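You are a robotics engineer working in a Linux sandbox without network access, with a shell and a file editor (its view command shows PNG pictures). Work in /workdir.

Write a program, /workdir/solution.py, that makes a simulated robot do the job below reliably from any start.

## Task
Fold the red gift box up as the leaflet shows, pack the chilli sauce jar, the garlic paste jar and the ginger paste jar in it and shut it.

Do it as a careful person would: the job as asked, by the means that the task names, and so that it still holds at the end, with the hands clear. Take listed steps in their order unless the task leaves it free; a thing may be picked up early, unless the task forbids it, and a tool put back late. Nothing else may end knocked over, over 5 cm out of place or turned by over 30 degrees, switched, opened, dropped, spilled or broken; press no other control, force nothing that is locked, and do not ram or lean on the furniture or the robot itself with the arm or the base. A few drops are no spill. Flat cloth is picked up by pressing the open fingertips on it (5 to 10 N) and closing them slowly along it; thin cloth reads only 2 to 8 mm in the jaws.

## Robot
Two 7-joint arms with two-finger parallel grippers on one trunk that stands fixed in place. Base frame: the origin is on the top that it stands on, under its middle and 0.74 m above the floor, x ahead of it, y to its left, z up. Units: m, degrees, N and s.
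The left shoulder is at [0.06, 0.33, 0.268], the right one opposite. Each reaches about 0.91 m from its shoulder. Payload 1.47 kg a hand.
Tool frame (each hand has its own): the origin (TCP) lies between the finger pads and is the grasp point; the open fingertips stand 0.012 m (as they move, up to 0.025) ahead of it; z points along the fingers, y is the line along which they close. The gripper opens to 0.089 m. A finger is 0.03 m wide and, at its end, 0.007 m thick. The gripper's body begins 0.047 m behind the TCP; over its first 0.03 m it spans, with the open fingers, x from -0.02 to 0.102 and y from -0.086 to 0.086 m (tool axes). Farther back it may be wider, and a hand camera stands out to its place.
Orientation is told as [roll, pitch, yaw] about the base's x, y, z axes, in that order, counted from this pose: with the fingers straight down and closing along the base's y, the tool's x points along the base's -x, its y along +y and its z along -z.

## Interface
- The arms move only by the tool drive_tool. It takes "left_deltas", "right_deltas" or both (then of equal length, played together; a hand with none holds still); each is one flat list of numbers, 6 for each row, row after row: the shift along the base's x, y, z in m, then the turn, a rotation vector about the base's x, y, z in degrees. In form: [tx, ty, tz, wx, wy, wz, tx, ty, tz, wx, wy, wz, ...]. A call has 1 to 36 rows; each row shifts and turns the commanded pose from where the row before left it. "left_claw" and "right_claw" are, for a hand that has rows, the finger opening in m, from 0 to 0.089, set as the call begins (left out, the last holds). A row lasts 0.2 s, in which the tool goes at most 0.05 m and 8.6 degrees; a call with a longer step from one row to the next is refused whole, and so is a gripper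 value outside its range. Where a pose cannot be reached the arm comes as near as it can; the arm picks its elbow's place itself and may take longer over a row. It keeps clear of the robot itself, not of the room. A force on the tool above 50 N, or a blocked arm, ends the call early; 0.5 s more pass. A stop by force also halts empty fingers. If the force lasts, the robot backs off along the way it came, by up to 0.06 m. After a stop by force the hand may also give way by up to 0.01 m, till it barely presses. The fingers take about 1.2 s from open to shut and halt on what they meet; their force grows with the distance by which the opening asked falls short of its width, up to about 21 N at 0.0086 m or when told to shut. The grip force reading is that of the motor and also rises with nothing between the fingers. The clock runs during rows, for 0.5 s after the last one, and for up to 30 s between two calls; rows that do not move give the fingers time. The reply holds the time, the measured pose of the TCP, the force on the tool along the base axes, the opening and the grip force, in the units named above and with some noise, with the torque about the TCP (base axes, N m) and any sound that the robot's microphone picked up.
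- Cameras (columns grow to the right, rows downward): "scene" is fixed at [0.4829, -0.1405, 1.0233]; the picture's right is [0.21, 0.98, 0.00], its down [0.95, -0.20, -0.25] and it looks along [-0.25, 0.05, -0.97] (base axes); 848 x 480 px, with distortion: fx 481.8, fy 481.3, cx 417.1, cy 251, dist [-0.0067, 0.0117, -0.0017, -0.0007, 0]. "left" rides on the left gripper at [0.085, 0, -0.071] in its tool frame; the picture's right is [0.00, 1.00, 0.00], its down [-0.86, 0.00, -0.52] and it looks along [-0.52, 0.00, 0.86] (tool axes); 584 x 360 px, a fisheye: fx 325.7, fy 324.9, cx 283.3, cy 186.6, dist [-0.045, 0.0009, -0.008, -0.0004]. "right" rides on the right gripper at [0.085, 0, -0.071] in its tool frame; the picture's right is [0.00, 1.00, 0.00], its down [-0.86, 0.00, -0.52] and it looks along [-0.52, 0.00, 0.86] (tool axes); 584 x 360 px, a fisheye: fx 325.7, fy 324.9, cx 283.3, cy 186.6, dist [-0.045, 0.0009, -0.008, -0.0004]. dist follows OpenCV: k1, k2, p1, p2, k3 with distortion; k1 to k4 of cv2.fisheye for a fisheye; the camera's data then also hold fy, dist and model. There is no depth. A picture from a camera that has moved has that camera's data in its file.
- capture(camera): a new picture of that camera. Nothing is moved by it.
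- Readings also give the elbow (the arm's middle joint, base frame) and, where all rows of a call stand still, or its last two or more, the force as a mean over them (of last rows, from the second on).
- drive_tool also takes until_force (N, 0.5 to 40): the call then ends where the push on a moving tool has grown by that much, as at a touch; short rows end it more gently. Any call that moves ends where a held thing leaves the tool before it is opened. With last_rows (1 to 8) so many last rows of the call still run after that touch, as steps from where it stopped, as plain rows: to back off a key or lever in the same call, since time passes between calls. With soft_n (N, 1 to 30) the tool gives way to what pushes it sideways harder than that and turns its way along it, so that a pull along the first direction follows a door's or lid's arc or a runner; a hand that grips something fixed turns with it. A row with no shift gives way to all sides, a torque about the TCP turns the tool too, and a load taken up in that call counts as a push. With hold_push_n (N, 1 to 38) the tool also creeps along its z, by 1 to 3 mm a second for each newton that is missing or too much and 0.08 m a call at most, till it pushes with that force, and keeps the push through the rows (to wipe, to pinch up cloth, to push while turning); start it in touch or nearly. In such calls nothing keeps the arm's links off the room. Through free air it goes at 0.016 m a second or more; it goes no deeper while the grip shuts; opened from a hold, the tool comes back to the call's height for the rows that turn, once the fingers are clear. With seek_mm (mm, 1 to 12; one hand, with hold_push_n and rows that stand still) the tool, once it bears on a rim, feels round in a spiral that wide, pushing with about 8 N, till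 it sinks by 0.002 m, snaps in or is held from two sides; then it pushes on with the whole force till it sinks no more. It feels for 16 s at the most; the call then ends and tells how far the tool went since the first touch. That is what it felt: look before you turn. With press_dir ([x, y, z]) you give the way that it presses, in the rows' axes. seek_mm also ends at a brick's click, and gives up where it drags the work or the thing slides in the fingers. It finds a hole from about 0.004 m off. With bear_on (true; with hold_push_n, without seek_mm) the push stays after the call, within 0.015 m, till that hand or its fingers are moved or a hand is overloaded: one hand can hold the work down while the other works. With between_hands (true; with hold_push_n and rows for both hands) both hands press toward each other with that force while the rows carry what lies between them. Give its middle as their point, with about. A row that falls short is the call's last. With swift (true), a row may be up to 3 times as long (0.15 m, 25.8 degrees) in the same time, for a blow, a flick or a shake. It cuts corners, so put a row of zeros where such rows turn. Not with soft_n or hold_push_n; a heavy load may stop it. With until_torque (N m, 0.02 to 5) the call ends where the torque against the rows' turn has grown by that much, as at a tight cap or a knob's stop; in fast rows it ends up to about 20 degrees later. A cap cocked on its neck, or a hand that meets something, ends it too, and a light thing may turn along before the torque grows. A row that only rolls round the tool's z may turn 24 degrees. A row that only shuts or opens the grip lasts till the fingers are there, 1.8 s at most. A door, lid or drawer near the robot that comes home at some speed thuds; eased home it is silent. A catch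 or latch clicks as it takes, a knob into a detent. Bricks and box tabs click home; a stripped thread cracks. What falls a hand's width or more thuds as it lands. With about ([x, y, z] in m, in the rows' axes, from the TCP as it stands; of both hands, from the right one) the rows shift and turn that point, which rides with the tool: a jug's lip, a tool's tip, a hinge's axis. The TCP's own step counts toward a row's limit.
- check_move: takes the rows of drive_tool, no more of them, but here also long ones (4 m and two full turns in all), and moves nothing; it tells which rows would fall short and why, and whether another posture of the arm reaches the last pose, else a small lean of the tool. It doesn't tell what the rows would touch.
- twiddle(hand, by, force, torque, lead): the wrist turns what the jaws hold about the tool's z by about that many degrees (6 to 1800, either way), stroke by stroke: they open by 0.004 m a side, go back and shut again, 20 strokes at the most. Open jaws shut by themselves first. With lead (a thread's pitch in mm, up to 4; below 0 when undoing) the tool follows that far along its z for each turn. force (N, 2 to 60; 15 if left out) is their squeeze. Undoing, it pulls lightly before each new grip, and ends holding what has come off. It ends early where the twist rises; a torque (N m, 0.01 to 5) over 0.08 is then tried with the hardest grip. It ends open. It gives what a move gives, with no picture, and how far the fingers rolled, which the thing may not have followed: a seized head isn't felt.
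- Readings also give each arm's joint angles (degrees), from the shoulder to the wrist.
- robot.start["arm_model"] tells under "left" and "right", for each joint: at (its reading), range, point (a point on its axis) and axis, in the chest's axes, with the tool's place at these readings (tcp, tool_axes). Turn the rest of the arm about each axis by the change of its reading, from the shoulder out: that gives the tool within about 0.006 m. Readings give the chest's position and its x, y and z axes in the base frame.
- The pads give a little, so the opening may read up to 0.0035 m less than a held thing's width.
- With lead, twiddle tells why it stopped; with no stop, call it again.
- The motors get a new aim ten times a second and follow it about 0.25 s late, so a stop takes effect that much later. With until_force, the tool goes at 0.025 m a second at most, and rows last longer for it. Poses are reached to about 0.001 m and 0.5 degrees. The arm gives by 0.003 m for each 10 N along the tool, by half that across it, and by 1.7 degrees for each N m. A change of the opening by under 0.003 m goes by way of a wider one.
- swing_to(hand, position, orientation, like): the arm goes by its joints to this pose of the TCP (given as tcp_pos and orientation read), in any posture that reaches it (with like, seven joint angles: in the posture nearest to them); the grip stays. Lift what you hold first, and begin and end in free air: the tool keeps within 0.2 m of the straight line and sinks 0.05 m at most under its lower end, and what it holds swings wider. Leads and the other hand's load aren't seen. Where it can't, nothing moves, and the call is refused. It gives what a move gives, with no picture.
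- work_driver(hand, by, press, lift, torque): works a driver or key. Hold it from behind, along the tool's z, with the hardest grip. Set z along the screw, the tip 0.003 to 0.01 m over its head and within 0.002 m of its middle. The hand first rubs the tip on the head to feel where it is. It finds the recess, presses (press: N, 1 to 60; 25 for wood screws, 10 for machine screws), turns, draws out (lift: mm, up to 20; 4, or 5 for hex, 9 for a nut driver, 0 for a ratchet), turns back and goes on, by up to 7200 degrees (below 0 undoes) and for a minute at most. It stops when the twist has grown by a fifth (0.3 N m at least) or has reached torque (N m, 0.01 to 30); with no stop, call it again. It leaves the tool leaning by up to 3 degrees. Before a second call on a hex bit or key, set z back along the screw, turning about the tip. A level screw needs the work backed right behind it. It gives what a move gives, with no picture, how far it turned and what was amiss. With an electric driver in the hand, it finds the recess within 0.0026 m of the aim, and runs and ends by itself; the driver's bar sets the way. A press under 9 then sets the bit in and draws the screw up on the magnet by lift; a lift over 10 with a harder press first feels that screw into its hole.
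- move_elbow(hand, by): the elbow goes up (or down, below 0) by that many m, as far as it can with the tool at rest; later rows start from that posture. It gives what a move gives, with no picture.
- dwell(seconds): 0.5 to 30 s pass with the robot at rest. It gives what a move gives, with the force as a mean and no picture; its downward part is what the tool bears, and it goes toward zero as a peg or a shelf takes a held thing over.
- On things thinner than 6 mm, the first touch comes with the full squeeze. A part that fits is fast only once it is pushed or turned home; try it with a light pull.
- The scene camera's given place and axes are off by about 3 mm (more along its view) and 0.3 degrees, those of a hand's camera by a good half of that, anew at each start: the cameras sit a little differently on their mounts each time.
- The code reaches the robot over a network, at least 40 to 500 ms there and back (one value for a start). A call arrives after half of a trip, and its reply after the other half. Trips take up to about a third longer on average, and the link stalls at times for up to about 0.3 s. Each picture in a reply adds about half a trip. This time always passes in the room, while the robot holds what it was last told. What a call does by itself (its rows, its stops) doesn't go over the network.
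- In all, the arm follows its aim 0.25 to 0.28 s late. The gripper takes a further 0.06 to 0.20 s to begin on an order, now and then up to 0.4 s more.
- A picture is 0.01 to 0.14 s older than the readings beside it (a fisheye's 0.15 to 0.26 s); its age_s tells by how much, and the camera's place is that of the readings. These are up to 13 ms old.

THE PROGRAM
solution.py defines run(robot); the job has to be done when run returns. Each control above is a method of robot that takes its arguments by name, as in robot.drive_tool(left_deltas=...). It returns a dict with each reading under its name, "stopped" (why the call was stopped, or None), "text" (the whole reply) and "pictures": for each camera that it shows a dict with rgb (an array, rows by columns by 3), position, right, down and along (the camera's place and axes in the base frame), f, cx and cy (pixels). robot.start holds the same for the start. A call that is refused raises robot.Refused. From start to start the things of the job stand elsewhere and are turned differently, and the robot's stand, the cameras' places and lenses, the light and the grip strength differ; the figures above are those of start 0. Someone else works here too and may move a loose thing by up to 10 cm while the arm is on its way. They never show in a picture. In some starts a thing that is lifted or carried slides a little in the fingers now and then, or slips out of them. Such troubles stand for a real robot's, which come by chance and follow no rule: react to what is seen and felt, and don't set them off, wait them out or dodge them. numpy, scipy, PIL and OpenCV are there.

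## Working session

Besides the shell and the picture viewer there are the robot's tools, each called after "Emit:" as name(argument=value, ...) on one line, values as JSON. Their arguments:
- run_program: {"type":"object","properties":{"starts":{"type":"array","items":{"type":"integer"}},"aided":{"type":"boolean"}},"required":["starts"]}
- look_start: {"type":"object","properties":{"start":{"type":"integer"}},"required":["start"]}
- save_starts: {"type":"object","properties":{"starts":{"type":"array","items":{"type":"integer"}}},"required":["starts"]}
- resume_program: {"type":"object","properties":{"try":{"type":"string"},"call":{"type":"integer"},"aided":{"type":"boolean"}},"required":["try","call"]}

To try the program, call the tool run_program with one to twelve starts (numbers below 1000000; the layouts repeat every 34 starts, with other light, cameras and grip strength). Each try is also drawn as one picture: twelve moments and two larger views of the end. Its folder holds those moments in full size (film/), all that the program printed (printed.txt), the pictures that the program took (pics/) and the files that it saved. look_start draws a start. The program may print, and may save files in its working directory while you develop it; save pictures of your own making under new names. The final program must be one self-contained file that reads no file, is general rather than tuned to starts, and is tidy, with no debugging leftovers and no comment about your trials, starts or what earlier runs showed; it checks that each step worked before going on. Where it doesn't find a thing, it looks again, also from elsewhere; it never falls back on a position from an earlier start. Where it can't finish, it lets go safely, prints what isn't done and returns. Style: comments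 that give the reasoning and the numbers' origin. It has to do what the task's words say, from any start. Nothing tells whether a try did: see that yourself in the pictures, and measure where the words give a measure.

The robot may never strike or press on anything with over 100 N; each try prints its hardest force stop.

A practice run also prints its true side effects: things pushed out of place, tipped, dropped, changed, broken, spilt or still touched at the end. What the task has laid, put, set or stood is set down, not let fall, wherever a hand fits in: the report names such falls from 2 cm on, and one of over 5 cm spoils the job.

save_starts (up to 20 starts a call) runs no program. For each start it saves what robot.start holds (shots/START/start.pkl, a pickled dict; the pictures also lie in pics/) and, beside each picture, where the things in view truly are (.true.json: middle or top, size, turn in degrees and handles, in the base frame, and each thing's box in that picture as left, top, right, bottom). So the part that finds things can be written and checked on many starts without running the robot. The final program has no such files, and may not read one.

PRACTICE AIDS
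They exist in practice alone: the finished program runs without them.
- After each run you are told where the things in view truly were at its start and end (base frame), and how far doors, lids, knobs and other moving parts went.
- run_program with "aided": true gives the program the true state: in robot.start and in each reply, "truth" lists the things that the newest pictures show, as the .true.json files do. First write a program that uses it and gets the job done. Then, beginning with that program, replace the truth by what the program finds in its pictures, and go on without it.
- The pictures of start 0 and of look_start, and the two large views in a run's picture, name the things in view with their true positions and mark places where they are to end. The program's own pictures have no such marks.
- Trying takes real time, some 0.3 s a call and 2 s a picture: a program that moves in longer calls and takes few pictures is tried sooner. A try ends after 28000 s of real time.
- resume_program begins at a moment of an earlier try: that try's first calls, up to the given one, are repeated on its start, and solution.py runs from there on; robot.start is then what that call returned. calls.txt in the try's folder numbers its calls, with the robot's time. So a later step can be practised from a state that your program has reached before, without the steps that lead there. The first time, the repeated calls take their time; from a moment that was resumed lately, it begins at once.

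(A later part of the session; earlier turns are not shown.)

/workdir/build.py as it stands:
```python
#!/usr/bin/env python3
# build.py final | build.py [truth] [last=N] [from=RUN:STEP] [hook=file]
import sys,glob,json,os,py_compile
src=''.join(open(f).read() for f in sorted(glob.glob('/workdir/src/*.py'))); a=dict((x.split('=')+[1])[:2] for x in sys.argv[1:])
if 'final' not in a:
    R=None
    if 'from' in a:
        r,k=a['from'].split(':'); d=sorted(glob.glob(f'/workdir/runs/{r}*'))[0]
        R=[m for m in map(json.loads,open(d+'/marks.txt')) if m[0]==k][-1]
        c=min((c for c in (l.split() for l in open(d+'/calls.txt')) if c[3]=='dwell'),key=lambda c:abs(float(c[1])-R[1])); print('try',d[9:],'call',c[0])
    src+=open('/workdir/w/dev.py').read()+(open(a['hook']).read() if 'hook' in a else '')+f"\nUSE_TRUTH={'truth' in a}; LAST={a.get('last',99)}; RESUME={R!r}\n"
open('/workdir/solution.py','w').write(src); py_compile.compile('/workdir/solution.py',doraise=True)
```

Emit:
resume_program(try="091_start162", call=511, aided=true)

```text
start 162: the program ran to its end; ended at 968 s after 25 calls; force stops 0; side effects: gift lid is still touched; gift flap is still touched; picture: runs/093_start162/film.png
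truly, at the start (base frame, m): red gift box middle [0.184, 0.09, 0.002], turned 82.0 degrees; chilli sauce jar middle [0.289, 0.363, 0.02], turned -137.0 degrees; red gift box inside top [0.18, 0.09, 0.003], turned 82.0 degrees; garlic paste jar middle [0.136, 0.468, 0.02], turned -167.0 degrees; ginger paste jar middle [0.209, -0.179, 0.02], turned -71.0 degrees; red gift box front wall middle [0.272, 0.078, 0.002], turned to 0.0 degrees (shut 90.0, open 0.0); red gift box left front ear middle [0.255, -0.041, 0.002], turned to -0.0 degrees (shut 90.0, open 0.0); red gift box right inner wall middle [0.212, 0.29, 0.002], turned to 0.0 degrees (shut 90.0, open 0.0); red gift box right wall top middle [0.207, 0.255, 0.002], turned to 0.0 degrees (shut 90.0, open 0.0); red gift box right front ear middle [0.287, 0.197, 0.002], turned to -0.0 degrees (shut 90.0, open 0.0); red gift box right outer wall middle [0.202, 0.219, 0.002], turned to -0.0 degrees (shut 90.0, open 0.0); red gift box left outer wall middle [0.166, -0.04, 0.002], turned to -0.0 degrees (shut 90.0, open 0.0); red gift box left wall top middle [0.161, -0.076, 0.002], turned to 0.0 degrees (shut 90.0, open 0.0)
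truly, at the end (base frame, m): red gift box middle [0.204, 0.004, 0.002], turned 84.0 degrees; chilli sauce jar middle [0.226, 0.06, 0.023], turned 114.0 degrees; red gift box inside top [0.2, 0.004, 0.003], turned 84.0 degrees; garlic paste jar middle [0.221, 0.001, 0.023], turned 69.0 degrees; ginger paste jar middle [0.212, -0.054, 0.023], turned -34.0 degrees; red gift box tuck flap middle [0.266, -0.002, 0.076], turned to 81.1 degrees (shut 90.0, open 0.0); red gift box lid middle [0.201, 0.004, 0.084], turned to 70.1 degrees (shut 90.0, open 0.0); red gift box front wall middle [0.264, -0.002, 0.034], turned to 83.1 degrees (shut 90.0, open 0.0); red gift box right wall top middle [0.213, 0.099, 0.067], turned to 77.4 degrees (shut 90.0, open 0.0); red gift box right lid wing middle [0.217, 0.091, 0.061], turned to 88.7 degrees (shut 90.0, open 0.0); red gift box left lid wing middle [0.2, -0.084, 0.061], turned to 88.7 degrees (shut 90.0, open 0.0); red gift box left wall top middle [0.195, -0.091, 0.067], turned to 80.0 degrees (shut 90.0, open 0.0); red gift box left front ear middle [0.23, -0.094, 0.035], turned to 89.8 degrees (shut 90.0, open 0.0); red gift box right front ear middle [0.248, 0.095, 0.035], turned to 89.5 degrees (shut 90.0, open 0.0); red gift box left inner wall middle [0.195, -0.087, 0.036], turned to 99.2 degrees (shut 90.0, open 0.0); red gift box right inner wall middle [0.212, 0.095, 0.036], turned to 101.8 degrees (shut 90.0, open 0.0)
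truly, parts that move: red gift box front wall turns from 90 (shut) to 0 (open) degrees: 0 at the start, -5 to 146.4 on the way, 83.1 at the end; red gift box left front ear turns from 90 (shut) to 0 (open) degrees: -0 at the start, -26.8 to 171.6 on the way, 89.8 at the end; red gift box right inner wall turns from 90 (shut) to 0 (open) degrees: 0 at the start, 0 to 120.2 on the way, 101.8 at the end; red gift box right wall top turns from 90 (shut) to 0 (open) degrees: 0 at the start, -0.4 to 82.8 on the way, 77.4 at the end; red gift box right front ear turns from 90 (shut) to 0 (open) degrees: -0 at the start, -26.8 to 169.4 on the way, 89.5 at the end; red gift box right outer wall turns from 90 (shut) to 0 (open) degrees: -0 at the start, -0.3 to 90.4 on the way, 89.7 at the end; red gift box left outer wall turns from 90 (shut) to 0 (open) degrees: -0 at the start, -0 to 90.4 on the way, 89.6 at the end; red gift box left wall top turns from 90 (shut) to 0 (open) degrees: 0 at the start, 0 to 90.1 on the way, 80 at the end
start {'lid': 52.5, 'tuck flap': 60.0} [] [-0.1  0.   0.2] [-0.3 -0.7 -0.8] 40.3
finger {'back wall': 91.2, 'lid': 52.5, 'tuck flap': 60.0} [[0.288, -0.001]] [0.5 0.3 0. ] [-0.1  0.4 -1.1] 40.3
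fork 60 w71 {'lid': 52.4, 'tuck flap': 60.0} [[0.288, -0.001]] [0.1 0.  0. ] [-0.1 -0.   0.5] 71.4
fork 78 w64 {'lid': 53.6, 'tuck flap': 77.1} [[0.287, -0.002]] [ 0.6 -0.1  1.4] [-0.3  0.   0. ] 63.5
fork 92 w57 {'lid': 55.0, 'tuck flap': 86.6} [[0.284, -0.002]] [1.4 0.2 1.1] [-0.  -0.2  0. ] 56.7
fork 103 w51 {'lid': 56.8, 'tuck flap': 87.7} [[0.277, -0.001]] [1.1 0.1 1.8] [-0.3 -0.  -0.2] 50.9
fork 113 w45 {'lid': 60.0, 'tuck flap': 85.5} [[0.269, -0.002]] [1.6 0.  1.8] [-0.2 -0.2  0. ] 49.9
fork 121 w40 {'lid': 62.3, 'tuck flap': 89.2} [[0.268, -0.001]] [1.6 0.5 1.8] [-0.1  0.2 -0.4] 39.9
tilt 57.5 {'lid': 64.2, 'tuck flap': 85.2} [[0.265, -0.002]] [ 1.8 -1.   1.6] [-0.1  0.   0. ] 39.9
tilt 60.0 {'lid': 65.8, 'tuck flap': 84.3} [[0.265, -0.002]] [1.1 0.8 2.1] [ 0.2 -0.2 -0.4] 40.4
tilt 62.5 {'lid': 68.4, 'tuck flap': 83.4} [[0.264, -0.002]] [1.  0.2 1.9] [0.1 0.2 0.2] 40.4
tilt 65.0 {'lid': 70.1, 'tuck flap': 81.1} [[0.264, -0.002]] [ 1.8 -0.7  3.1] [ 0.1 -0.4 -0.2] 40.4
```

```bash
cd /workdir && ./build.py final && awk 'length>120' solution.py | wc -l && cp solution.py w/final_094.py && diff w/final_091.py solution.py; for d in runs/09[123]_*; do stat -c '%y %n' $d/solution.py $d/printed.txt | cut -c12-19,36- | tr '\n' ' '; echo; done; uptime; nproc
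```

```text
0
363a364,365
>             if "left hand" in stopped and "forearm on something outside" in stopped and self.raise_elbow("left"):
>                 return self.move(rest, jaws, step, hold, touch, carrying)
371c373
<         """A tightly folded arm with a low elbow meets its own base. Returns whether the elbow moved."""
---
>         """A tightly folded arm with a low elbow meets its own base, or the wall. Returns whether it moved."""
2075a2078,2083
>         def go_on(stage, z, **options):
>             """As the left arm folds up, its elbow drifts out faster than can be foreseen."""
>             if max(left for _, left in arms.elbows("left", [fingers(stage, z)["left"]])) > self.left_wall - 30:
>                 arms.raise_elbow("left")
>             arms.move_both([fingers(stage, z)], **options)
> 
2082c2090
<             arms.move_both([fingers(stage, z)], step=5, hold=2)
---
>             go_on(stage, z, step=5, hold=2)
2087c2095,2096
<         arms.move_both([fingers(self.box, dict.fromkeys(SIGN, z)) for z in (10, 130)], step=20)
---
>         for z in range(10, 131, 30):
>             go_on(self.box, dict.fromkeys(SIGN, z), step=20)
03:51:16 runs/091_start160/solution.py 03:56:35 runs/091_start160/printed.txt 
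03:51:15 runs/091_start161/solution.py 04:25:42 runs/091_start161/printed.txt 
03:52:36 runs/091_start162/solution.py 04:28:29 runs/091_start162/printed.txt 
03:51:42 runs/091_start163/solution.py 04:23:26 runs/091_start163/printed.txt 
03:52:42 runs/091_start164/solution.py 04:25:17 runs/091_start164/printed.txt 
03:52:34 runs/091_start165/solution.py 04:24:36 runs/091_start165/printed.txt 
03:51:15 runs/091_start166/solution.py 04:28:47 runs/091_start166/printed.txt 
03:51:15 runs/091_start167/solution.py 04:25:33 runs/091_start167/printed.txt 
03:51:48 runs/091_start168/solution.py 04:24:03 runs/091_start168/printed.txt 
03:52:41 runs/091_start169/solution.py 04:24:20 runs/091_start169/printed.txt 
03:51:47 runs/091_start239/solution.py 04:42:58 runs/091_start239/printed.txt 
03:51:44 runs/091_start273/solution.py 04:38:07 runs/091_start273/printed.txt 
04:47:41 runs/092_start160/solution.py 04:51:41 runs/092_start160/printed.txt 
04:54:35 runs/093_start162/solution.py 05:23:48 runs/093_start162/printed.txt 
 05:25:46 up 17:15,  0 users,  load average: 0.04, 0.01, 0.00
2
```

Emit:
run_program(starts=[194,174,175,176,177,178,179,180,181,182])

```text
start 194: the program ran to its end; ended at 197 s after 133 calls; force stops 0; side effects: none; picture: runs/094_start194/film.png
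truly, at the start (base frame, m): red gift box middle [0.239, -0.197, 0.002], turned 125.0 degrees; chilli sauce jar middle [0.2, 0.135, 0.02], turned -78.0 degrees; red gift box inside top [0.236, -0.199, 0.003], turned 125.0 degrees; ginger paste jar middle [0.273, -0.514, 0.02], turned -167.0 degrees; red gift box left inner wall middle [0.354, -0.363, 0.002], turned to 0.0 degrees (shut 90.0, open 0.0); red gift box left wall top middle [0.334, -0.334, 0.002], turned to 0.0 degrees (shut 90.0, open 0.0); red gift box left outer wall middle [0.314, -0.304, 0.002], turned to -0.0 degrees (shut 90.0, open 0.0); red gift box left back ear middle [0.235, -0.345, 0.002], turned to 0.0 degrees (shut 90.0, open 0.0); red gift box left front ear middle [0.379, -0.245, 0.002], turned to -0.0 degrees (shut 90.0, open 0.0); red gift box front wall middle [0.312, -0.146, 0.002], turned to 0.0 degrees (shut 90.0, open 0.0); red gift box left lid wing middle [0.157, -0.388, 0.002], turned to 0.0 degrees (shut 90.0, open 0.0); red gift box right front ear middle [0.243, -0.048, 0.002], turned to -0.0 degrees (shut 90.0, open 0.0); red gift box back wall middle [0.166, -0.247, 0.002], turned to -0.0 degrees (shut 90.0, open 0.0)
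truly, at the end (base frame, m): red gift box middle [0.267, -0.03, 0.002], turned 92.0 degrees; chilli sauce jar middle [0.271, 0.345, 0.02], turned -18.0 degrees; red gift box inside top [0.263, -0.031, 0.003], turned 92.0 degrees; garlic paste jar middle [0.258, 0.413, 0.02], turned -134.0 degrees; ginger paste jar middle [0.273, -0.514, 0.02], turned -167.0 degrees; red gift box right inner wall middle [0.261, 0.172, 0.002], turned to 0.0 degrees (shut 90.0, open 0.0); red gift box right wall top middle [0.262, 0.136, 0.002], turned to -0.0 degrees (shut 90.0, open 0.0); red gift box right outer wall middle [0.263, 0.1, 0.002], turned to 0.0 degrees (shut 90.0, open 0.0); red gift box right back ear middle [0.176, 0.087, 0.002], turned to 0.0 degrees (shut 90.0, open 0.0); red gift box right front ear middle [0.351, 0.092, 0.002], turned to 0.0 degrees (shut 90.0, open 0.0); red gift box right lid wing middle [0.087, 0.075, 0.002], turned to 0.0 degrees (shut 90.0, open 0.0); red gift box back wall middle [0.178, -0.033, 0.002], turned to -0.0 degrees (shut 90.0, open 0.0); red gift box front wall middle [0.356, -0.028, 0.002], turned to 0.0 degrees (shut 90.0, open 0.0); red gift box lid middle [0.091, -0.036, 0.002], turned to 0.0 degrees (shut 90.0, open 0.0); red gift box left front ear middle [0.359, -0.148, 0.002], turned to 0.0 degrees (shut 90.0, open 0.0); red gift box left outer wall middle [0.271, -0.161, 0.002], turned to 0.0 degrees (shut 90.0, open 0.0)
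truly, parts that move: red gift box left inner wall turns from 90 (shut) to 0 (open) degrees: 0 at the start, 0 to 0 on the way, -0 at the end; red gift box left wall top turns from 90 (shut) to 0 (open) degrees: 0 at the start, 0 to 0 on the way, -0 at the end; red gift box left outer wall turns from 90 (shut) to 0 (open) degrees: -0 at the start, -0 to -0 on the way, 0 at the end; red gift box left back ear turns from 90 (shut) to 0 (open) degrees: 0 at the start, 0 to 0 on the way, 0 at the end; red gift box left front ear turns from 90 (shut) to 0 (open) degrees: -0 at the start, -0.1 to -0 on the way, 0 at the end; red gift box front wall turns from 90 (shut) to 0 (open) degrees: 0 at the start, 0 to 0.1 on the way, 0 at the end; red gift box left lid wing turns from 90 (shut) to 0 (open) degrees: 0 at the start, 0 to 0 on the way, 0 at the end; red gift box right front ear turns from 90 (shut) to 0 (open) degrees: -0 at the start, -0 to -0 on the way, 0 at the end
clear the table: stopped in row 8 (left hand): the held thing left the tool; the commanded pose is now the measured one
lay the blank straight: stopped in row 2 (left hand): the arm was blocked (forearm on something outside); the commanded pose is now the measured one
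while getting clear: stopped in row 3 (left hand): the arm was blocked (forearm on something outside); the commanded pose is now the measured one
while getting clear: stopped in row 3 (left hand): the arm was blocked (forearm on something outside); the commanded pose is now the measured one
Stopped: stopped in row 2 (left hand): the arm was blocked (forearm on something outside); the commanded pose is now the measured one. Not done: lay the blank straight; raise the front wall; raise the back wall; crease the back wall; crease the front wall; fold the ears in; fold the ears in; roll a side wall in; roll a side wall in; pack the jars; crease the tuck flap; shut the lid; put the leaflet back.

start 174: the program ran to its end; ended at 934 s after 537 calls; force stops 0; side effects: none; picture: runs/094_start174/film.png
truly, at the start (base frame, m): red gift box middle [0.264, -0.021, 0.002], turned 99.0 degrees; chilli sauce jar middle [0.219, 0.286, 0.02], turned 22.0 degrees; red gift box inside top [0.26, -0.021, 0.003], turned 99.0 degrees; garlic paste jar middle [0.348, 0.202, 0.02], turned -31.0 degrees; ginger paste jar middle [0.108, -0.225, 0.02], turned 117.0 degrees; red gift box left front ear middle [0.368, -0.126, 0.002], turned to -0.0 degrees (shut 90.0, open 0.0); red gift box right front ear middle [0.332, 0.111, 0.002], turned to -0.0 degrees (shut 90.0, open 0.0); red gift box front wall middle [0.351, -0.007, 0.002], turned to 0.0 degrees (shut 90.0, open 0.0); red gift box left outer wall middle [0.283, -0.15, 0.002], turned to -0.0 degrees (shut 90.0, open 0.0); red gift box left wall top middle [0.289, -0.186, 0.002], turned to 0.0 degrees (shut 90.0, open 0.0); red gift box left inner wall middle [0.294, -0.22, 0.002], turned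 to 0.0 degrees (shut 90.0, open 0.0); red gift box right inner wall middle [0.233, 0.179, 0.002], turned to 0.0 degrees (shut 90.0, open 0.0); red gift box right wall top middle [0.238, 0.144, 0.002], turned to 0.0 degrees (shut 90.0, open 0.0); red gift box right outer wall middle [0.244, 0.109, 0.002], turned to -0.0 degrees (shut 90.0, open 0.0); red gift box left back ear middle [0.195, -0.152, 0.002], turned to 0.0 degrees (shut 90.0, open 0.0); red gift box back wall middle [0.176, -0.034, 0.002], turned to -0.0 degrees (shut 90.0, open 0.0)
truly, at the end (base frame, m): red gift box right wall top middle [0.248, 0.095, 0.067], turned to 82.3 degrees (shut 90.0, open 0.0); red gift box left wall top middle [0.239, -0.095, 0.067], turned to 83.2 degrees (shut 90.0, open 0.0); red gift box right front ear middle [0.283, 0.094, 0.035], turned to 89.5 degrees (shut 90.0, open 0.0); red gift box left front ear middle [0.274, -0.096, 0.035], turned to 89.5 degrees (shut 90.0, open 0.0); red gift box right lid wing middle [0.246, 0.088, 0.041], turned to 88.1 degrees (shut 90.0, open 0.0); red gift box right outer wall middle [0.248, 0.099, 0.034], turned to 89.7 degrees (shut 90.0, open 0.0); red gift box right inner wall middle [0.247, 0.092, 0.035], turned to 97.9 degrees (shut 90.0, open 0.0); red gift box left lid wing middle [0.238, -0.087, 0.041], turned to 88.5 degrees (shut 90.0, open 0.0); red gift box left outer wall middle [0.239, -0.098, 0.034], turned to 89.6 degrees (shut 90.0, open 0.0); red gift box left inner wall middle [0.239, -0.091, 0.035], turned to 96.6 degrees (shut 90.0, open 0.0); red gift box front wall middle [0.303, -0.003, 0.034], turned to 83.5 degrees (shut 90.0, open 0.0); red gift box tuck flap middle [0.297, -0.002, 0.034], turned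 to 88.7 degrees (shut 90.0, open 0.0); red gift box lid middle [0.243, 0.0, 0.065], turned to 90.7 degrees (shut 90.0, open 0.0); red gift box back wall middle [0.187, 0.003, 0.034], turned to 91.2 degrees (shut 90.0, open 0.0)
truly, parts that move: red gift box left front ear turns from 90 (shut) to 0 (open) degrees: -0 at the start, -22.2 to 168.7 on the way, 89.5 at the end; red gift box right front ear turns from 90 (shut) to 0 (open) degrees: -0 at the start, -22.2 to 168.4 on the way, 89.5 at the end; red gift box front wall turns from 90 (shut) to 0 (open) degrees: 0 at the start, -5.6 to 144.8 on the way, 83.5 at the end; red gift box left outer wall turns from 90 (shut) to 0 (open) degrees: -0 at the start, -0 to 90.5 on the way, 89.6 at the end; red gift box left wall top turns from 90 (shut) to 0 (open) degrees: 0 at the start, -0.1 to 90.3 on the way, 83.2 at the end; red gift box left inner wall turns from 90 (shut) to 0 (open) degrees: 0 at the start, 0 to 109.8 on the way, 96.6 at the end; red gift box right inner wall turns from 90 (shut) to 0 (open) degrees: 0 at the start, 0 to 112.5 on the way, 97.9 at the end; red gift box right wall top turns from 90 (shut) to 0 (open) degrees: 0 at the start, -0.5 to 82.3 on the way, 82.3 at the end
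clear the table: the jar is no longer where it was
The box is folded, packed with the three jars and shut.

start 175: the program ran to its end; ended at 848 s after 522 calls; force stops 0; side effects: none; picture: runs/094_start175/film.png
truly, at the start (base frame, m): red gift box middle [0.212, 0.105, 0.002], turned 91.0 degrees; chilli sauce jar middle [0.28, 0.383, 0.02], turned 51.0 degrees; red gift box inside top [0.208, 0.105, 0.003], turned 91.0 degrees; garlic paste jar middle [0.35, 0.283, 0.02], turned -99.0 degrees; ginger paste jar middle [0.252, -0.32, 0.02], turned 69.0 degrees; red gift box left front ear middle [0.301, -0.014, 0.002], turned to -0.0 degrees (shut 90.0, open 0.0); red gift box front wall middle [0.3, 0.106, 0.002], turned to 0.0 degrees (shut 90.0, open 0.0); red gift box left outer wall middle [0.214, -0.026, 0.002], turned to -0.0 degrees (shut 90.0, open 0.0); red gift box left wall top middle [0.215, -0.062, 0.002], turned to 0.0 degrees (shut 90.0, open 0.0); red gift box left inner wall middle [0.215, -0.097, 0.002], turned to 0.0 degrees (shut 90.0, open 0.0); red gift box right front ear middle [0.297, 0.226, 0.002], turned to -0.0 degrees (shut 90.0, open 0.0); red gift box right inner wall middle [0.208, 0.307, 0.002], turned to 0.0 degrees (shut 90.0, open 0.0); red gift box right wall top middle [0.209, 0.272, 0.002], turned to 0.0 degrees (shut 90.0, open 0.0); red gift box left back ear middle [0.126, -0.017, 0.002], turned to 0.0 degrees (shut 90.0, open 0.0); red gift box right outer wall middle [0.209, 0.236, 0.002], turned to -0.0 degrees (shut 90.0, open 0.0)
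truly, at the end (base frame, m): red gift box right wall top middle [0.245, 0.097, 0.067], turned to 82.8 degrees (shut 90.0, open 0.0); red gift box left wall top middle [0.241, -0.094, 0.067], turned to 89.9 degrees (shut 90.0, open 0.0); red gift box right front ear middle [0.279, 0.096, 0.035], turned to 89.5 degrees (shut 90.0, open 0.0); red gift box left front ear middle [0.275, -0.094, 0.035], turned to 89.5 degrees (shut 90.0, open 0.0); red gift box right lid wing middle [0.244, 0.089, 0.04], turned to 88.0 degrees (shut 90.0, open 0.0); red gift box right outer wall middle [0.245, 0.1, 0.034], turned to 89.7 degrees (shut 90.0, open 0.0); red gift box right inner wall middle [0.245, 0.093, 0.035], turned to 97.5 degrees (shut 90.0, open 0.0); red gift box left lid wing middle [0.24, -0.086, 0.04], turned to 88.1 degrees (shut 90.0, open 0.0); red gift box left outer wall middle [0.241, -0.097, 0.034], turned to 89.6 degrees (shut 90.0, open 0.0); red gift box left inner wall middle [0.241, -0.09, 0.035], turned to 90.4 degrees (shut 90.0, open 0.0); red gift box front wall middle [0.302, 0.0, 0.034], turned to 85.2 degrees (shut 90.0, open 0.0); red gift box lid middle [0.243, 0.002, 0.064], turned to 91.1 degrees (shut 90.0, open 0.0); red gift box tuck flap middle [0.297, 0.0, 0.033], turned to 88.4 degrees (shut 90.0, open 0.0); red gift box back wall middle [0.187, 0.003, 0.034], turned to 91.2 degrees (shut 90.0, open 0.0)
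truly, parts that move: red gift box left front ear turns from 90 (shut) to 0 (open) degrees: -0 at the start, -22.4 to 170.2 on the way, 89.5 at the end; red gift box front wall turns from 90 (shut) to 0 (open) degrees: 0 at the start, -3.7 to 144.9 on the way, 85.2 at the end; red gift box left outer wall turns from 90 (shut) to 0 (open) degrees: -0 at the start, -0 to 90.4 on the way, 89.6 at the end; red gift box left wall top turns from 90 (shut) to 0 (open) degrees: 0 at the start, -0.6 to 90.8 on the way, 89.9 at the end; red gift box left inner wall turns from 90 (shut) to 0 (open) degrees: 0 at the start, -0.3 to 109.6 on the way, 90.4 at the end; red gift box right front ear turns from 90 (shut) to 0 (open) degrees: -0 at the start, -22.4 to 170.5 on the way, 89.5 at the end; red gift box right inner wall turns from 90 (shut) to 0 (open) degrees: 0 at the start, 0 to 122.3 on the way, 97.5 at the end; red gift box right wall top turns from 90 (shut) to 0 (open) degrees: 0 at the start, -0.5 to 82.8 on the way, 82.8 at the end
The box is folded, packed with the three jars and shut.

start 176: the program ran to its end; ended at 992 s after 563 calls; force stops 0; side effects: none; picture: runs/094_start176/film.png
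truly, at the start (base frame, m): red gift box middle [0.284, -0.133, 0.002], turned 108.0 degrees; chilli sauce jar middle [0.285, 0.204, 0.02], turned 124.0 degrees; red gift box inside top [0.28, -0.134, 0.003], turned 108.0 degrees; garlic paste jar middle [0.127, 0.213, 0.02], turned 170.0 degrees; ginger paste jar middle [0.308, -0.416, 0.02], turned -93.0 degrees; red gift box right front ear middle [0.331, 0.008, 0.002], turned to -0.0 degrees (shut 90.0, open 0.0); red gift box left wall top middle [0.335, -0.292, 0.002], turned to 0.0 degrees (shut 90.0, open 0.0); red gift box left outer wall middle [0.324, -0.258, 0.002], turned to -0.0 degrees (shut 90.0, open 0.0); red gift box left front ear middle [0.404, -0.221, 0.002], turned to -0.0 degrees (shut 90.0, open 0.0); red gift box left inner wall middle [0.345, -0.326, 0.002], turned to 0.0 degrees (shut 90.0, open 0.0); red gift box right outer wall middle [0.245, -0.008, 0.002], turned to -0.0 degrees (shut 90.0, open 0.0); red gift box right wall top middle [0.234, 0.026, 0.002], turned to 0.0 degrees (shut 90.0, open 0.0); red gift box front wall middle [0.369, -0.106, 0.002], turned to 0.0 degrees (shut 90.0, open 0.0); red gift box right inner wall middle [0.223, 0.06, 0.002], turned to 0.0 degrees (shut 90.0, open 0.0); red gift box left back ear middle [0.237, -0.274, 0.002], turned to 0.0 degrees (shut 90.0, open 0.0); red gift box back wall middle [0.199, -0.16, 0.002], turned to -0.0 degrees (shut 90.0, open 0.0)
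truly, at the end (base frame, m): red gift box middle [0.244, 0.001, 0.002], turned 88.0 degrees; red gift box right wall top middle [0.247, 0.096, 0.067], turned to 84.8 degrees (shut 90.0, open 0.0); red gift box left wall top middle [0.241, -0.094, 0.067], turned to 85.1 degrees (shut 90.0, open 0.0); red gift box right front ear middle [0.28, 0.095, 0.034], turned to 89.6 degrees (shut 90.0, open 0.0); red gift box left front ear middle [0.274, -0.095, 0.034], turned to 89.6 degrees (shut 90.0, open 0.0); red gift box right lid wing middle [0.246, 0.089, 0.04], turned to 88.0 degrees (shut 90.0, open 0.0); red gift box left lid wing middle [0.24, -0.087, 0.04], turned to 88.0 degrees (shut 90.0, open 0.0); red gift box right outer wall middle [0.247, 0.1, 0.034], turned to 89.6 degrees (shut 90.0, open 0.0); red gift box right inner wall middle [0.247, 0.093, 0.035], turned to 95.6 degrees (shut 90.0, open 0.0); red gift box left outer wall middle [0.241, -0.097, 0.034], turned to 89.6 degrees (shut 90.0, open 0.0); red gift box left inner wall middle [0.241, -0.091, 0.035], turned to 95.3 degrees (shut 90.0, open 0.0); red gift box front wall middle [0.302, -0.001, 0.034], turned to 86.3 degrees (shut 90.0, open 0.0); red gift box tuck flap middle [0.298, -0.001, 0.033], turned to 88.4 degrees (shut 90.0, open 0.0); red gift box lid middle [0.244, 0.001, 0.064], turned to 91.1 degrees (shut 90.0, open 0.0)
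truly, parts that move: red gift box right front ear turns from 90 (shut) to 0 (open) degrees: -0 at the start, -16.7 to 171.2 on the way, 89.6 at the end; red gift box left wall top turns from 90 (shut) to 0 (open) degrees: 0 at the start, 0 to 90.4 on the way, 85.1 at the end; red gift box left outer wall turns from 90 (shut) to 0 (open) degrees: -0 at the start, -0 to 90.4 on the way, 89.6 at the end; red gift box left front ear turns from 90 (shut) to 0 (open) degrees: -0 at the start, -16.7 to 171.1 on the way, 89.6 at the end; red gift box left inner wall turns from 90 (shut) to 0 (open) degrees: 0 at the start, 0 to 110.3 on the way, 95.3 at the end; red gift box right outer wall turns from 90 (shut) to 0 (open) degrees: -0 at the start, -0.2 to 90.5 on the way, 89.6 at the end; red gift box right wall top turns from 90 (shut) to 0 (open) degrees: 0 at the start, -0.5 to 84.8 on the way, 84.8 at the end; red gift box front wall turns from 90 (shut) to 0 (open) degrees: 0 at the start, -5.5 to 142.8 on the way, 86.3 at the end
The box is folded, packed with the three jars and shut.

start 177: the program ran to its end; ended at 919 s after 507 calls; force stops 0; side effects: none; picture: runs/094_start177/film.png
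truly, at the start (base frame, m): red gift box middle [0.271, 0.104, 0.002], turned 108.0 degrees; chilli sauce jar middle [0.332, 0.442, 0.02], turned 41.0 degrees; red gift box inside top [0.267, 0.103, 0.003], turned 108.0 degrees; garlic paste jar middle [0.227, 0.437, 0.02], turned 171.0 degrees; ginger paste jar middle [0.085, -0.189, 0.02], turned -48.0 degrees; red gift box left front ear middle [0.392, 0.018, 0.002], turned to -0.0 degrees (shut 90.0, open 0.0); red gift box left outer wall middle [0.312, -0.02, 0.002], turned to -0.0 degrees (shut 90.0, open 0.0); red gift box front wall middle [0.355, 0.132, 0.002], turned to 0.0 degrees (shut 90.0, open 0.0); red gift box left wall top middle [0.323, -0.054, 0.002], turned to 0.0 degrees (shut 90.0, open 0.0); red gift box left inner wall middle [0.335, -0.088, 0.002], turned to 0.0 degrees (shut 90.0, open 0.0); red gift box left back ear middle [0.226, -0.037, 0.002], turned to 0.0 degrees (shut 90.0, open 0.0); red gift box back wall middle [0.186, 0.076, 0.002], turned to -0.0 degrees (shut 90.0, open 0.0); red gift box right front ear middle [0.316, 0.246, 0.002], turned to -0.0 degrees (shut 90.0, open 0.0); red gift box right outer wall middle [0.23, 0.228, 0.002], turned to -0.0 degrees (shut 90.0, open 0.0); red gift box left lid wing middle [0.138, -0.057, 0.002], turned to 0.0 degrees (shut 90.0, open 0.0); red gift box right wall top middle [0.218, 0.263, 0.002], turned to 0.0 degrees (shut 90.0, open 0.0)
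truly, at the end (base frame, m): red gift box right wall top middle [0.249, 0.095, 0.067], turned to 85.7 degrees (shut 90.0, open 0.0); red gift box left wall top middle [0.245, -0.095, 0.067], turned to 84.5 degrees (shut 90.0, open 0.0); red gift box right front ear middle [0.282, 0.095, 0.034], turned to 89.5 degrees (shut 90.0, open 0.0); red gift box left front ear middle [0.279, -0.096, 0.034], turned to 89.5 degrees (shut 90.0, open 0.0); red gift box right lid wing middle [0.248, 0.088, 0.04], turned to 88.0 degrees (shut 90.0, open 0.0); red gift box right outer wall middle [0.249, 0.099, 0.034], turned to 89.6 degrees (shut 90.0, open 0.0); red gift box left lid wing middle [0.244, -0.088, 0.04], turned to 88.1 degrees (shut 90.0, open 0.0); red gift box right inner wall middle [0.249, 0.092, 0.035], turned to 94.7 degrees (shut 90.0, open 0.0); red gift box left outer wall middle [0.245, -0.098, 0.034], turned to 89.6 degrees (shut 90.0, open 0.0); red gift box left inner wall middle [0.245, -0.092, 0.035], turned to 95.8 degrees (shut 90.0, open 0.0); red gift box front wall middle [0.306, -0.001, 0.034], turned to 86.3 degrees (shut 90.0, open 0.0); red gift box lid middle [0.247, 0.0, 0.064], turned to 91.2 degrees (shut 90.0, open 0.0); red gift box tuck flap middle [0.301, -0.001, 0.033], turned to 88.3 degrees (shut 90.0, open 0.0)
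truly, parts that move: red gift box left front ear turns from 90 (shut) to 0 (open) degrees: -0 at the start, -14.6 to 171.5 on the way, 89.5 at the end; red gift box left outer wall turns from 90 (shut) to 0 (open) degrees: -0 at the start, -0 to 90.4 on the way, 89.6 at the end; red gift box front wall turns from 90 (shut) to 0 (open) degrees: 0 at the start, -5.2 to 142 on the way, 86.3 at the end; red gift box left wall top turns from 90 (shut) to 0 (open) degrees: 0 at the start, -0.6 to 90.9 on the way, 84.5 at the end; red gift box left inner wall turns from 90 (shut) to 0 (open) degrees: 0 at the start, -0.1 to 105.4 on the way, 95.8 at the end; red gift box left back ear turns from 90 (shut) to 0 (open) degrees: 0 at the start, -29 to 167.1 on the way, 89.5 at the end; red gift box back wall turns from 90 (shut) to 0 (open) degrees: -0 at the start, -0 to 149.7 on the way, 91.2 at the end; red gift box right front ear turns from 90 (shut) to 0 (open) degrees: -0 at the start, -14.6 to 170.4 on the way, 89.5 at the end
The box is folded, packed with the three jars and shut.

start 178: the program ran to its end; ended at 993 s after 528 calls; force stops 0; side effects: none; picture: runs/094_start178/film.png
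truly, at the start (base frame, m): red gift box middle [0.21, 0.101, 0.002], turned 105.0 degrees; chilli sauce jar middle [0.237, 0.387, 0.02], turned 160.0 degrees; red gift box inside top [0.206, 0.1, 0.003], turned 105.0 degrees; garlic paste jar middle [0.357, 0.287, 0.02], turned -81.0 degrees; ginger paste jar middle [0.132, -0.2, 0.02], turned -107.0 degrees; red gift box left front ear middle [0.325, 0.008, 0.002], turned to -0.0 degrees (shut 90.0, open 0.0); red gift box front wall middle [0.296, 0.124, 0.002], turned to 0.0 degrees (shut 90.0, open 0.0); red gift box left outer wall middle [0.243, -0.025, 0.002], turned to -0.0 degrees (shut 90.0, open 0.0); red gift box left wall top middle [0.253, -0.06, 0.002], turned to 0.0 degrees (shut 90.0, open 0.0); red gift box left inner wall middle [0.262, -0.094, 0.002], turned to 0.0 degrees (shut 90.0, open 0.0); red gift box right front ear middle [0.264, 0.24, 0.002], turned to -0.0 degrees (shut 90.0, open 0.0); red gift box right inner wall middle [0.158, 0.297, 0.002], turned to 0.0 degrees (shut 90.0, open 0.0); red gift box left back ear middle [0.156, -0.037, 0.002], turned to 0.0 degrees (shut 90.0, open 0.0); red gift box right wall top middle [0.167, 0.263, 0.002], turned to 0.0 degrees (shut 90.0, open 0.0); red gift box right outer wall middle [0.177, 0.228, 0.002], turned to -0.0 degrees (shut 90.0, open 0.0); red gift box back wall middle [0.124, 0.079, 0.002], turned to -0.0 degrees (shut 90.0, open 0.0)
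truly, at the end (base frame, m): red gift box right wall top middle [0.247, 0.097, 0.067], turned to 83.0 degrees (shut 90.0, open 0.0); red gift box left wall top middle [0.242, -0.093, 0.067], turned to 88.2 degrees (shut 90.0, open 0.0); red gift box right front ear middle [0.281, 0.096, 0.035], turned to 89.6 degrees (shut 90.0, open 0.0); red gift box left front ear middle [0.276, -0.094, 0.035], turned to 89.7 degrees (shut 90.0, open 0.0); red gift box right lid wing middle [0.246, 0.09, 0.041], turned to 88.0 degrees (shut 90.0, open 0.0); red gift box right outer wall middle [0.247, 0.1, 0.034], turned to 89.7 degrees (shut 90.0, open 0.0); red gift box left lid wing middle [0.241, -0.086, 0.041], turned to 88.1 degrees (shut 90.0, open 0.0); red gift box right inner wall middle [0.247, 0.094, 0.035], turned to 97.3 degrees (shut 90.0, open 0.0); red gift box left outer wall middle [0.242, -0.097, 0.034], turned to 89.6 degrees (shut 90.0, open 0.0); red gift box left inner wall middle [0.242, -0.09, 0.035], turned to 92.1 degrees (shut 90.0, open 0.0); red gift box front wall middle [0.304, 0.0, 0.034], turned to 84.6 degrees (shut 90.0, open 0.0); red gift box lid middle [0.244, 0.002, 0.065], turned to 90.8 degrees (shut 90.0, open 0.0); red gift box tuck flap middle [0.298, 0.0, 0.034], turned to 88.6 degrees (shut 90.0, open 0.0); red gift box back wall middle [0.189, 0.003, 0.034], turned to 91.2 degrees (shut 90.0, open 0.0)
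truly, parts that move: red gift box left front ear turns from 90 (shut) to 0 (open) degrees: -0 at the start, -12.8 to 170.4 on the way, 89.7 at the end; red gift box front wall turns from 90 (shut) to 0 (open) degrees: 0 at the start, -4.4 to 141.1 on the way, 84.6 at the end; red gift box left outer wall turns from 90 (shut) to 0 (open) degrees: -0 at the start, -0 to 90.4 on the way, 89.6 at the end; red gift box left wall top turns from 90 (shut) to 0 (open) degrees: 0 at the start, -0.2 to 90.8 on the way, 88.2 at the end; red gift box left inner wall turns from 90 (shut) to 0 (open) degrees: 0 at the start, -0.6 to 109.7 on the way, 92.1 at the end; red gift box right front ear turns from 90 (shut) to 0 (open) degrees: -0 at the start, -12.8 to 170.6 on the way, 89.6 at the end; red gift box right inner wall turns from 90 (shut) to 0 (open) degrees: 0 at the start, 0 to 122.7 on the way, 97.3 at the end; red gift box left back ear turns from 90 (shut) to 0 (open) degrees: 0 at the start, -23.8 to 166.4 on the way, 89.5 at the end
clear the table: the jar is no longer where it was
The box is folded, packed with the three jars and shut.

start 179: the program ran to its end; ended at 898 s after 516 calls; force stops 0; side effects: none; picture: runs/094_start179/film.png
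truly, at the start (base frame, m): red gift box middle [0.174, -0.034, 0.002], turned 51.0 degrees; chilli sauce jar middle [0.291, 0.341, 0.02], turned 14.0 degrees; red gift box inside top [0.17, -0.031, 0.003], turned 51.0 degrees; garlic paste jar middle [0.342, 0.253, 0.02], turned -56.0 degrees; ginger paste jar middle [0.274, -0.328, 0.02], turned 33.0 degrees; red gift box front wall middle [0.243, -0.089, 0.002], turned to 0.0 degrees (shut 90.0, open 0.0); red gift box right front ear middle [0.317, 0.005, 0.002], turned to -0.0 degrees (shut 90.0, open 0.0); red gift box right inner wall middle [0.299, 0.124, 0.002], turned to 0.0 degrees (shut 90.0, open 0.0); red gift box right wall top middle [0.277, 0.097, 0.002], turned to 0.0 degrees (shut 90.0, open 0.0); red gift box left front ear middle [0.167, -0.182, 0.002], turned to -0.0 degrees (shut 90.0, open 0.0); red gift box right outer wall middle [0.255, 0.069, 0.002], turned to -0.0 degrees (shut 90.0, open 0.0); red gift box right back ear middle [0.18, 0.115, 0.002], turned to 0.0 degrees (shut 90.0, open 0.0); red gift box left outer wall middle [0.092, -0.136, 0.002], turned to -0.0 degrees (shut 90.0, open 0.0); red gift box right lid wing middle [0.104, 0.163, 0.002], turned to 0.0 degrees (shut 90.0, open 0.0); red gift box left wall top middle [0.07, -0.164, 0.002], turned to 0.0 degrees (shut 90.0, open 0.0); red gift box back wall middle [0.104, 0.022, 0.002], turned to -0.0 degrees (shut 90.0, open 0.0)
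truly, at the end (base frame, m): red gift box right wall top middle [0.249, 0.094, 0.067], turned to 82.9 degrees (shut 90.0, open 0.0); red gift box left wall top middle [0.246, -0.096, 0.067], turned to 84.8 degrees (shut 90.0, open 0.0); red gift box right front ear middle [0.284, 0.094, 0.035], turned to 89.5 degrees (shut 90.0, open 0.0); red gift box left front ear middle [0.28, -0.096, 0.035], turned to 89.5 degrees (shut 90.0, open 0.0); red gift box right lid wing middle [0.248, 0.087, 0.041], turned to 88.0 degrees (shut 90.0, open 0.0); red gift box left lid wing middle [0.245, -0.088, 0.041], turned to 88.0 degrees (shut 90.0, open 0.0); red gift box right outer wall middle [0.249, 0.098, 0.034], turned to 89.7 degrees (shut 90.0, open 0.0); red gift box right inner wall middle [0.249, 0.091, 0.035], turned to 97.4 degrees (shut 90.0, open 0.0); red gift box left outer wall middle [0.246, -0.099, 0.034], turned to 89.6 degrees (shut 90.0, open 0.0); red gift box left inner wall middle [0.246, -0.093, 0.035], turned to 95.5 degrees (shut 90.0, open 0.0); red gift box front wall middle [0.307, -0.002, 0.034], turned to 83.9 degrees (shut 90.0, open 0.0); red gift box lid middle [0.247, -0.001, 0.065], turned to 90.8 degrees (shut 90.0, open 0.0); red gift box tuck flap middle [0.301, -0.002, 0.034], turned to 88.6 degrees (shut 90.0, open 0.0)
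truly, parts that move: red gift box front wall turns from 90 (shut) to 0 (open) degrees: 0 at the start, -4.6 to 145.7 on the way, 83.9 at the end; red gift box right front ear turns from 90 (shut) to 0 (open) degrees: -0 at the start, -24.9 to 169.7 on the way, 89.5 at the end; red gift box right inner wall turns from 90 (shut) to 0 (open) degrees: 0 at the start, 0 to 120.3 on the way, 97.4 at the end; red gift box right wall top turns from 90 (shut) to 0 (open) degrees: 0 at the start, -0.5 to 84.3 on the way, 82.9 at the end; red gift box left front ear turns from 90 (shut) to 0 (open) degrees: -0 at the start, -24.9 to 171.1 on the way, 89.5 at the end; red gift box right outer wall turns from 90 (shut) to 0 (open) degrees: -0 at the start, -0.3 to 90.4 on the way, 89.7 at the end; red gift box right back ear turns from 90 (shut) to 0 (open) degrees: 0 at the start, -26.2 to 168.9 on the way, 89.5 at the end; red gift box left outer wall turns from 90 (shut) to 0 (open) degrees: -0 at the start, -0 to 90.4 on the way, 89.6 at the end
clear the table: the jar is no longer where it was
The box is folded, packed with the three jars and shut.

start 180: the program ran to its end; ended at 989 s after 533 calls; force stops 0; side effects: none; picture: runs/094_start180/film.png
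truly, at the start (base frame, m): red gift box middle [0.259, -0.089, 0.002], turned 118.0 degrees; chilli sauce jar middle [0.34, 0.157, 0.02], turned -45.0 degrees; red gift box inside top [0.256, -0.091, 0.003], turned 118.0 degrees; garlic paste jar middle [0.158, 0.197, 0.02], turned -174.0 degrees; ginger paste jar middle [0.171, -0.427, 0.02], turned -36.0 degrees; red gift box left inner wall middle [0.353, -0.268, 0.002], turned to 0.0 degrees (shut 90.0, open 0.0); red gift box left wall top middle [0.336, -0.237, 0.002], turned to 0.0 degrees (shut 90.0, open 0.0); red gift box left outer wall middle [0.32, -0.205, 0.002], turned to -0.0 degrees (shut 90.0, open 0.0); red gift box left front ear middle [0.393, -0.155, 0.002], turned to -0.0 degrees (shut 90.0, open 0.0); red gift box right front ear middle [0.282, 0.058, 0.002], turned to -0.0 degrees (shut 90.0, open 0.0); red gift box front wall middle [0.338, -0.048, 0.002], turned to 0.0 degrees (shut 90.0, open 0.0); red gift box left back ear middle [0.237, -0.236, 0.002], turned to 0.0 degrees (shut 90.0, open 0.0); red gift box left lid wing middle [0.154, -0.269, 0.002], turned to 0.0 degrees (shut 90.0, open 0.0); red gift box right outer wall middle [0.199, 0.027, 0.002], turned to -0.0 degrees (shut 90.0, open 0.0); red gift box right wall top middle [0.182, 0.059, 0.002], turned to 0.0 degrees (shut 90.0, open 0.0); red gift box right inner wall middle [0.166, 0.09, 0.002], turned to 0.0 degrees (shut 90.0, open 0.0)
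truly, at the end (base frame, m): red gift box right wall top middle [0.245, 0.098, 0.067], turned to 82.3 degrees (shut 90.0, open 0.0); red gift box left wall top middle [0.241, -0.093, 0.067], turned to 89.5 degrees (shut 90.0, open 0.0); red gift box right front ear middle [0.28, 0.097, 0.035], turned to 89.5 degrees (shut 90.0, open 0.0); red gift box left front ear middle [0.275, -0.093, 0.035], turned to 89.5 degrees (shut 90.0, open 0.0); red gift box right lid wing middle [0.244, 0.09, 0.04], turned to 88.0 degrees (shut 90.0, open 0.0); red gift box right outer wall middle [0.245, 0.101, 0.034], turned to 89.7 degrees (shut 90.0, open 0.0); red gift box right inner wall middle [0.245, 0.094, 0.035], turned to 98.0 degrees (shut 90.0, open 0.0); red gift box left lid wing middle [0.24, -0.085, 0.04], turned to 88.0 degrees (shut 90.0, open 0.0); red gift box left outer wall middle [0.241, -0.096, 0.034], turned to 89.6 degrees (shut 90.0, open 0.0); red gift box left inner wall middle [0.241, -0.089, 0.035], turned to 90.8 degrees (shut 90.0, open 0.0); red gift box front wall middle [0.303, 0.001, 0.034], turned to 84.5 degrees (shut 90.0, open 0.0); red gift box lid middle [0.243, 0.003, 0.064], turned to 91.2 degrees (shut 90.0, open 0.0); red gift box tuck flap middle [0.297, 0.001, 0.033], turned to 88.3 degrees (shut 90.0, open 0.0); red gift box back wall middle [0.187, 0.004, 0.034], turned to 91.2 degrees (shut 90.0, open 0.0)
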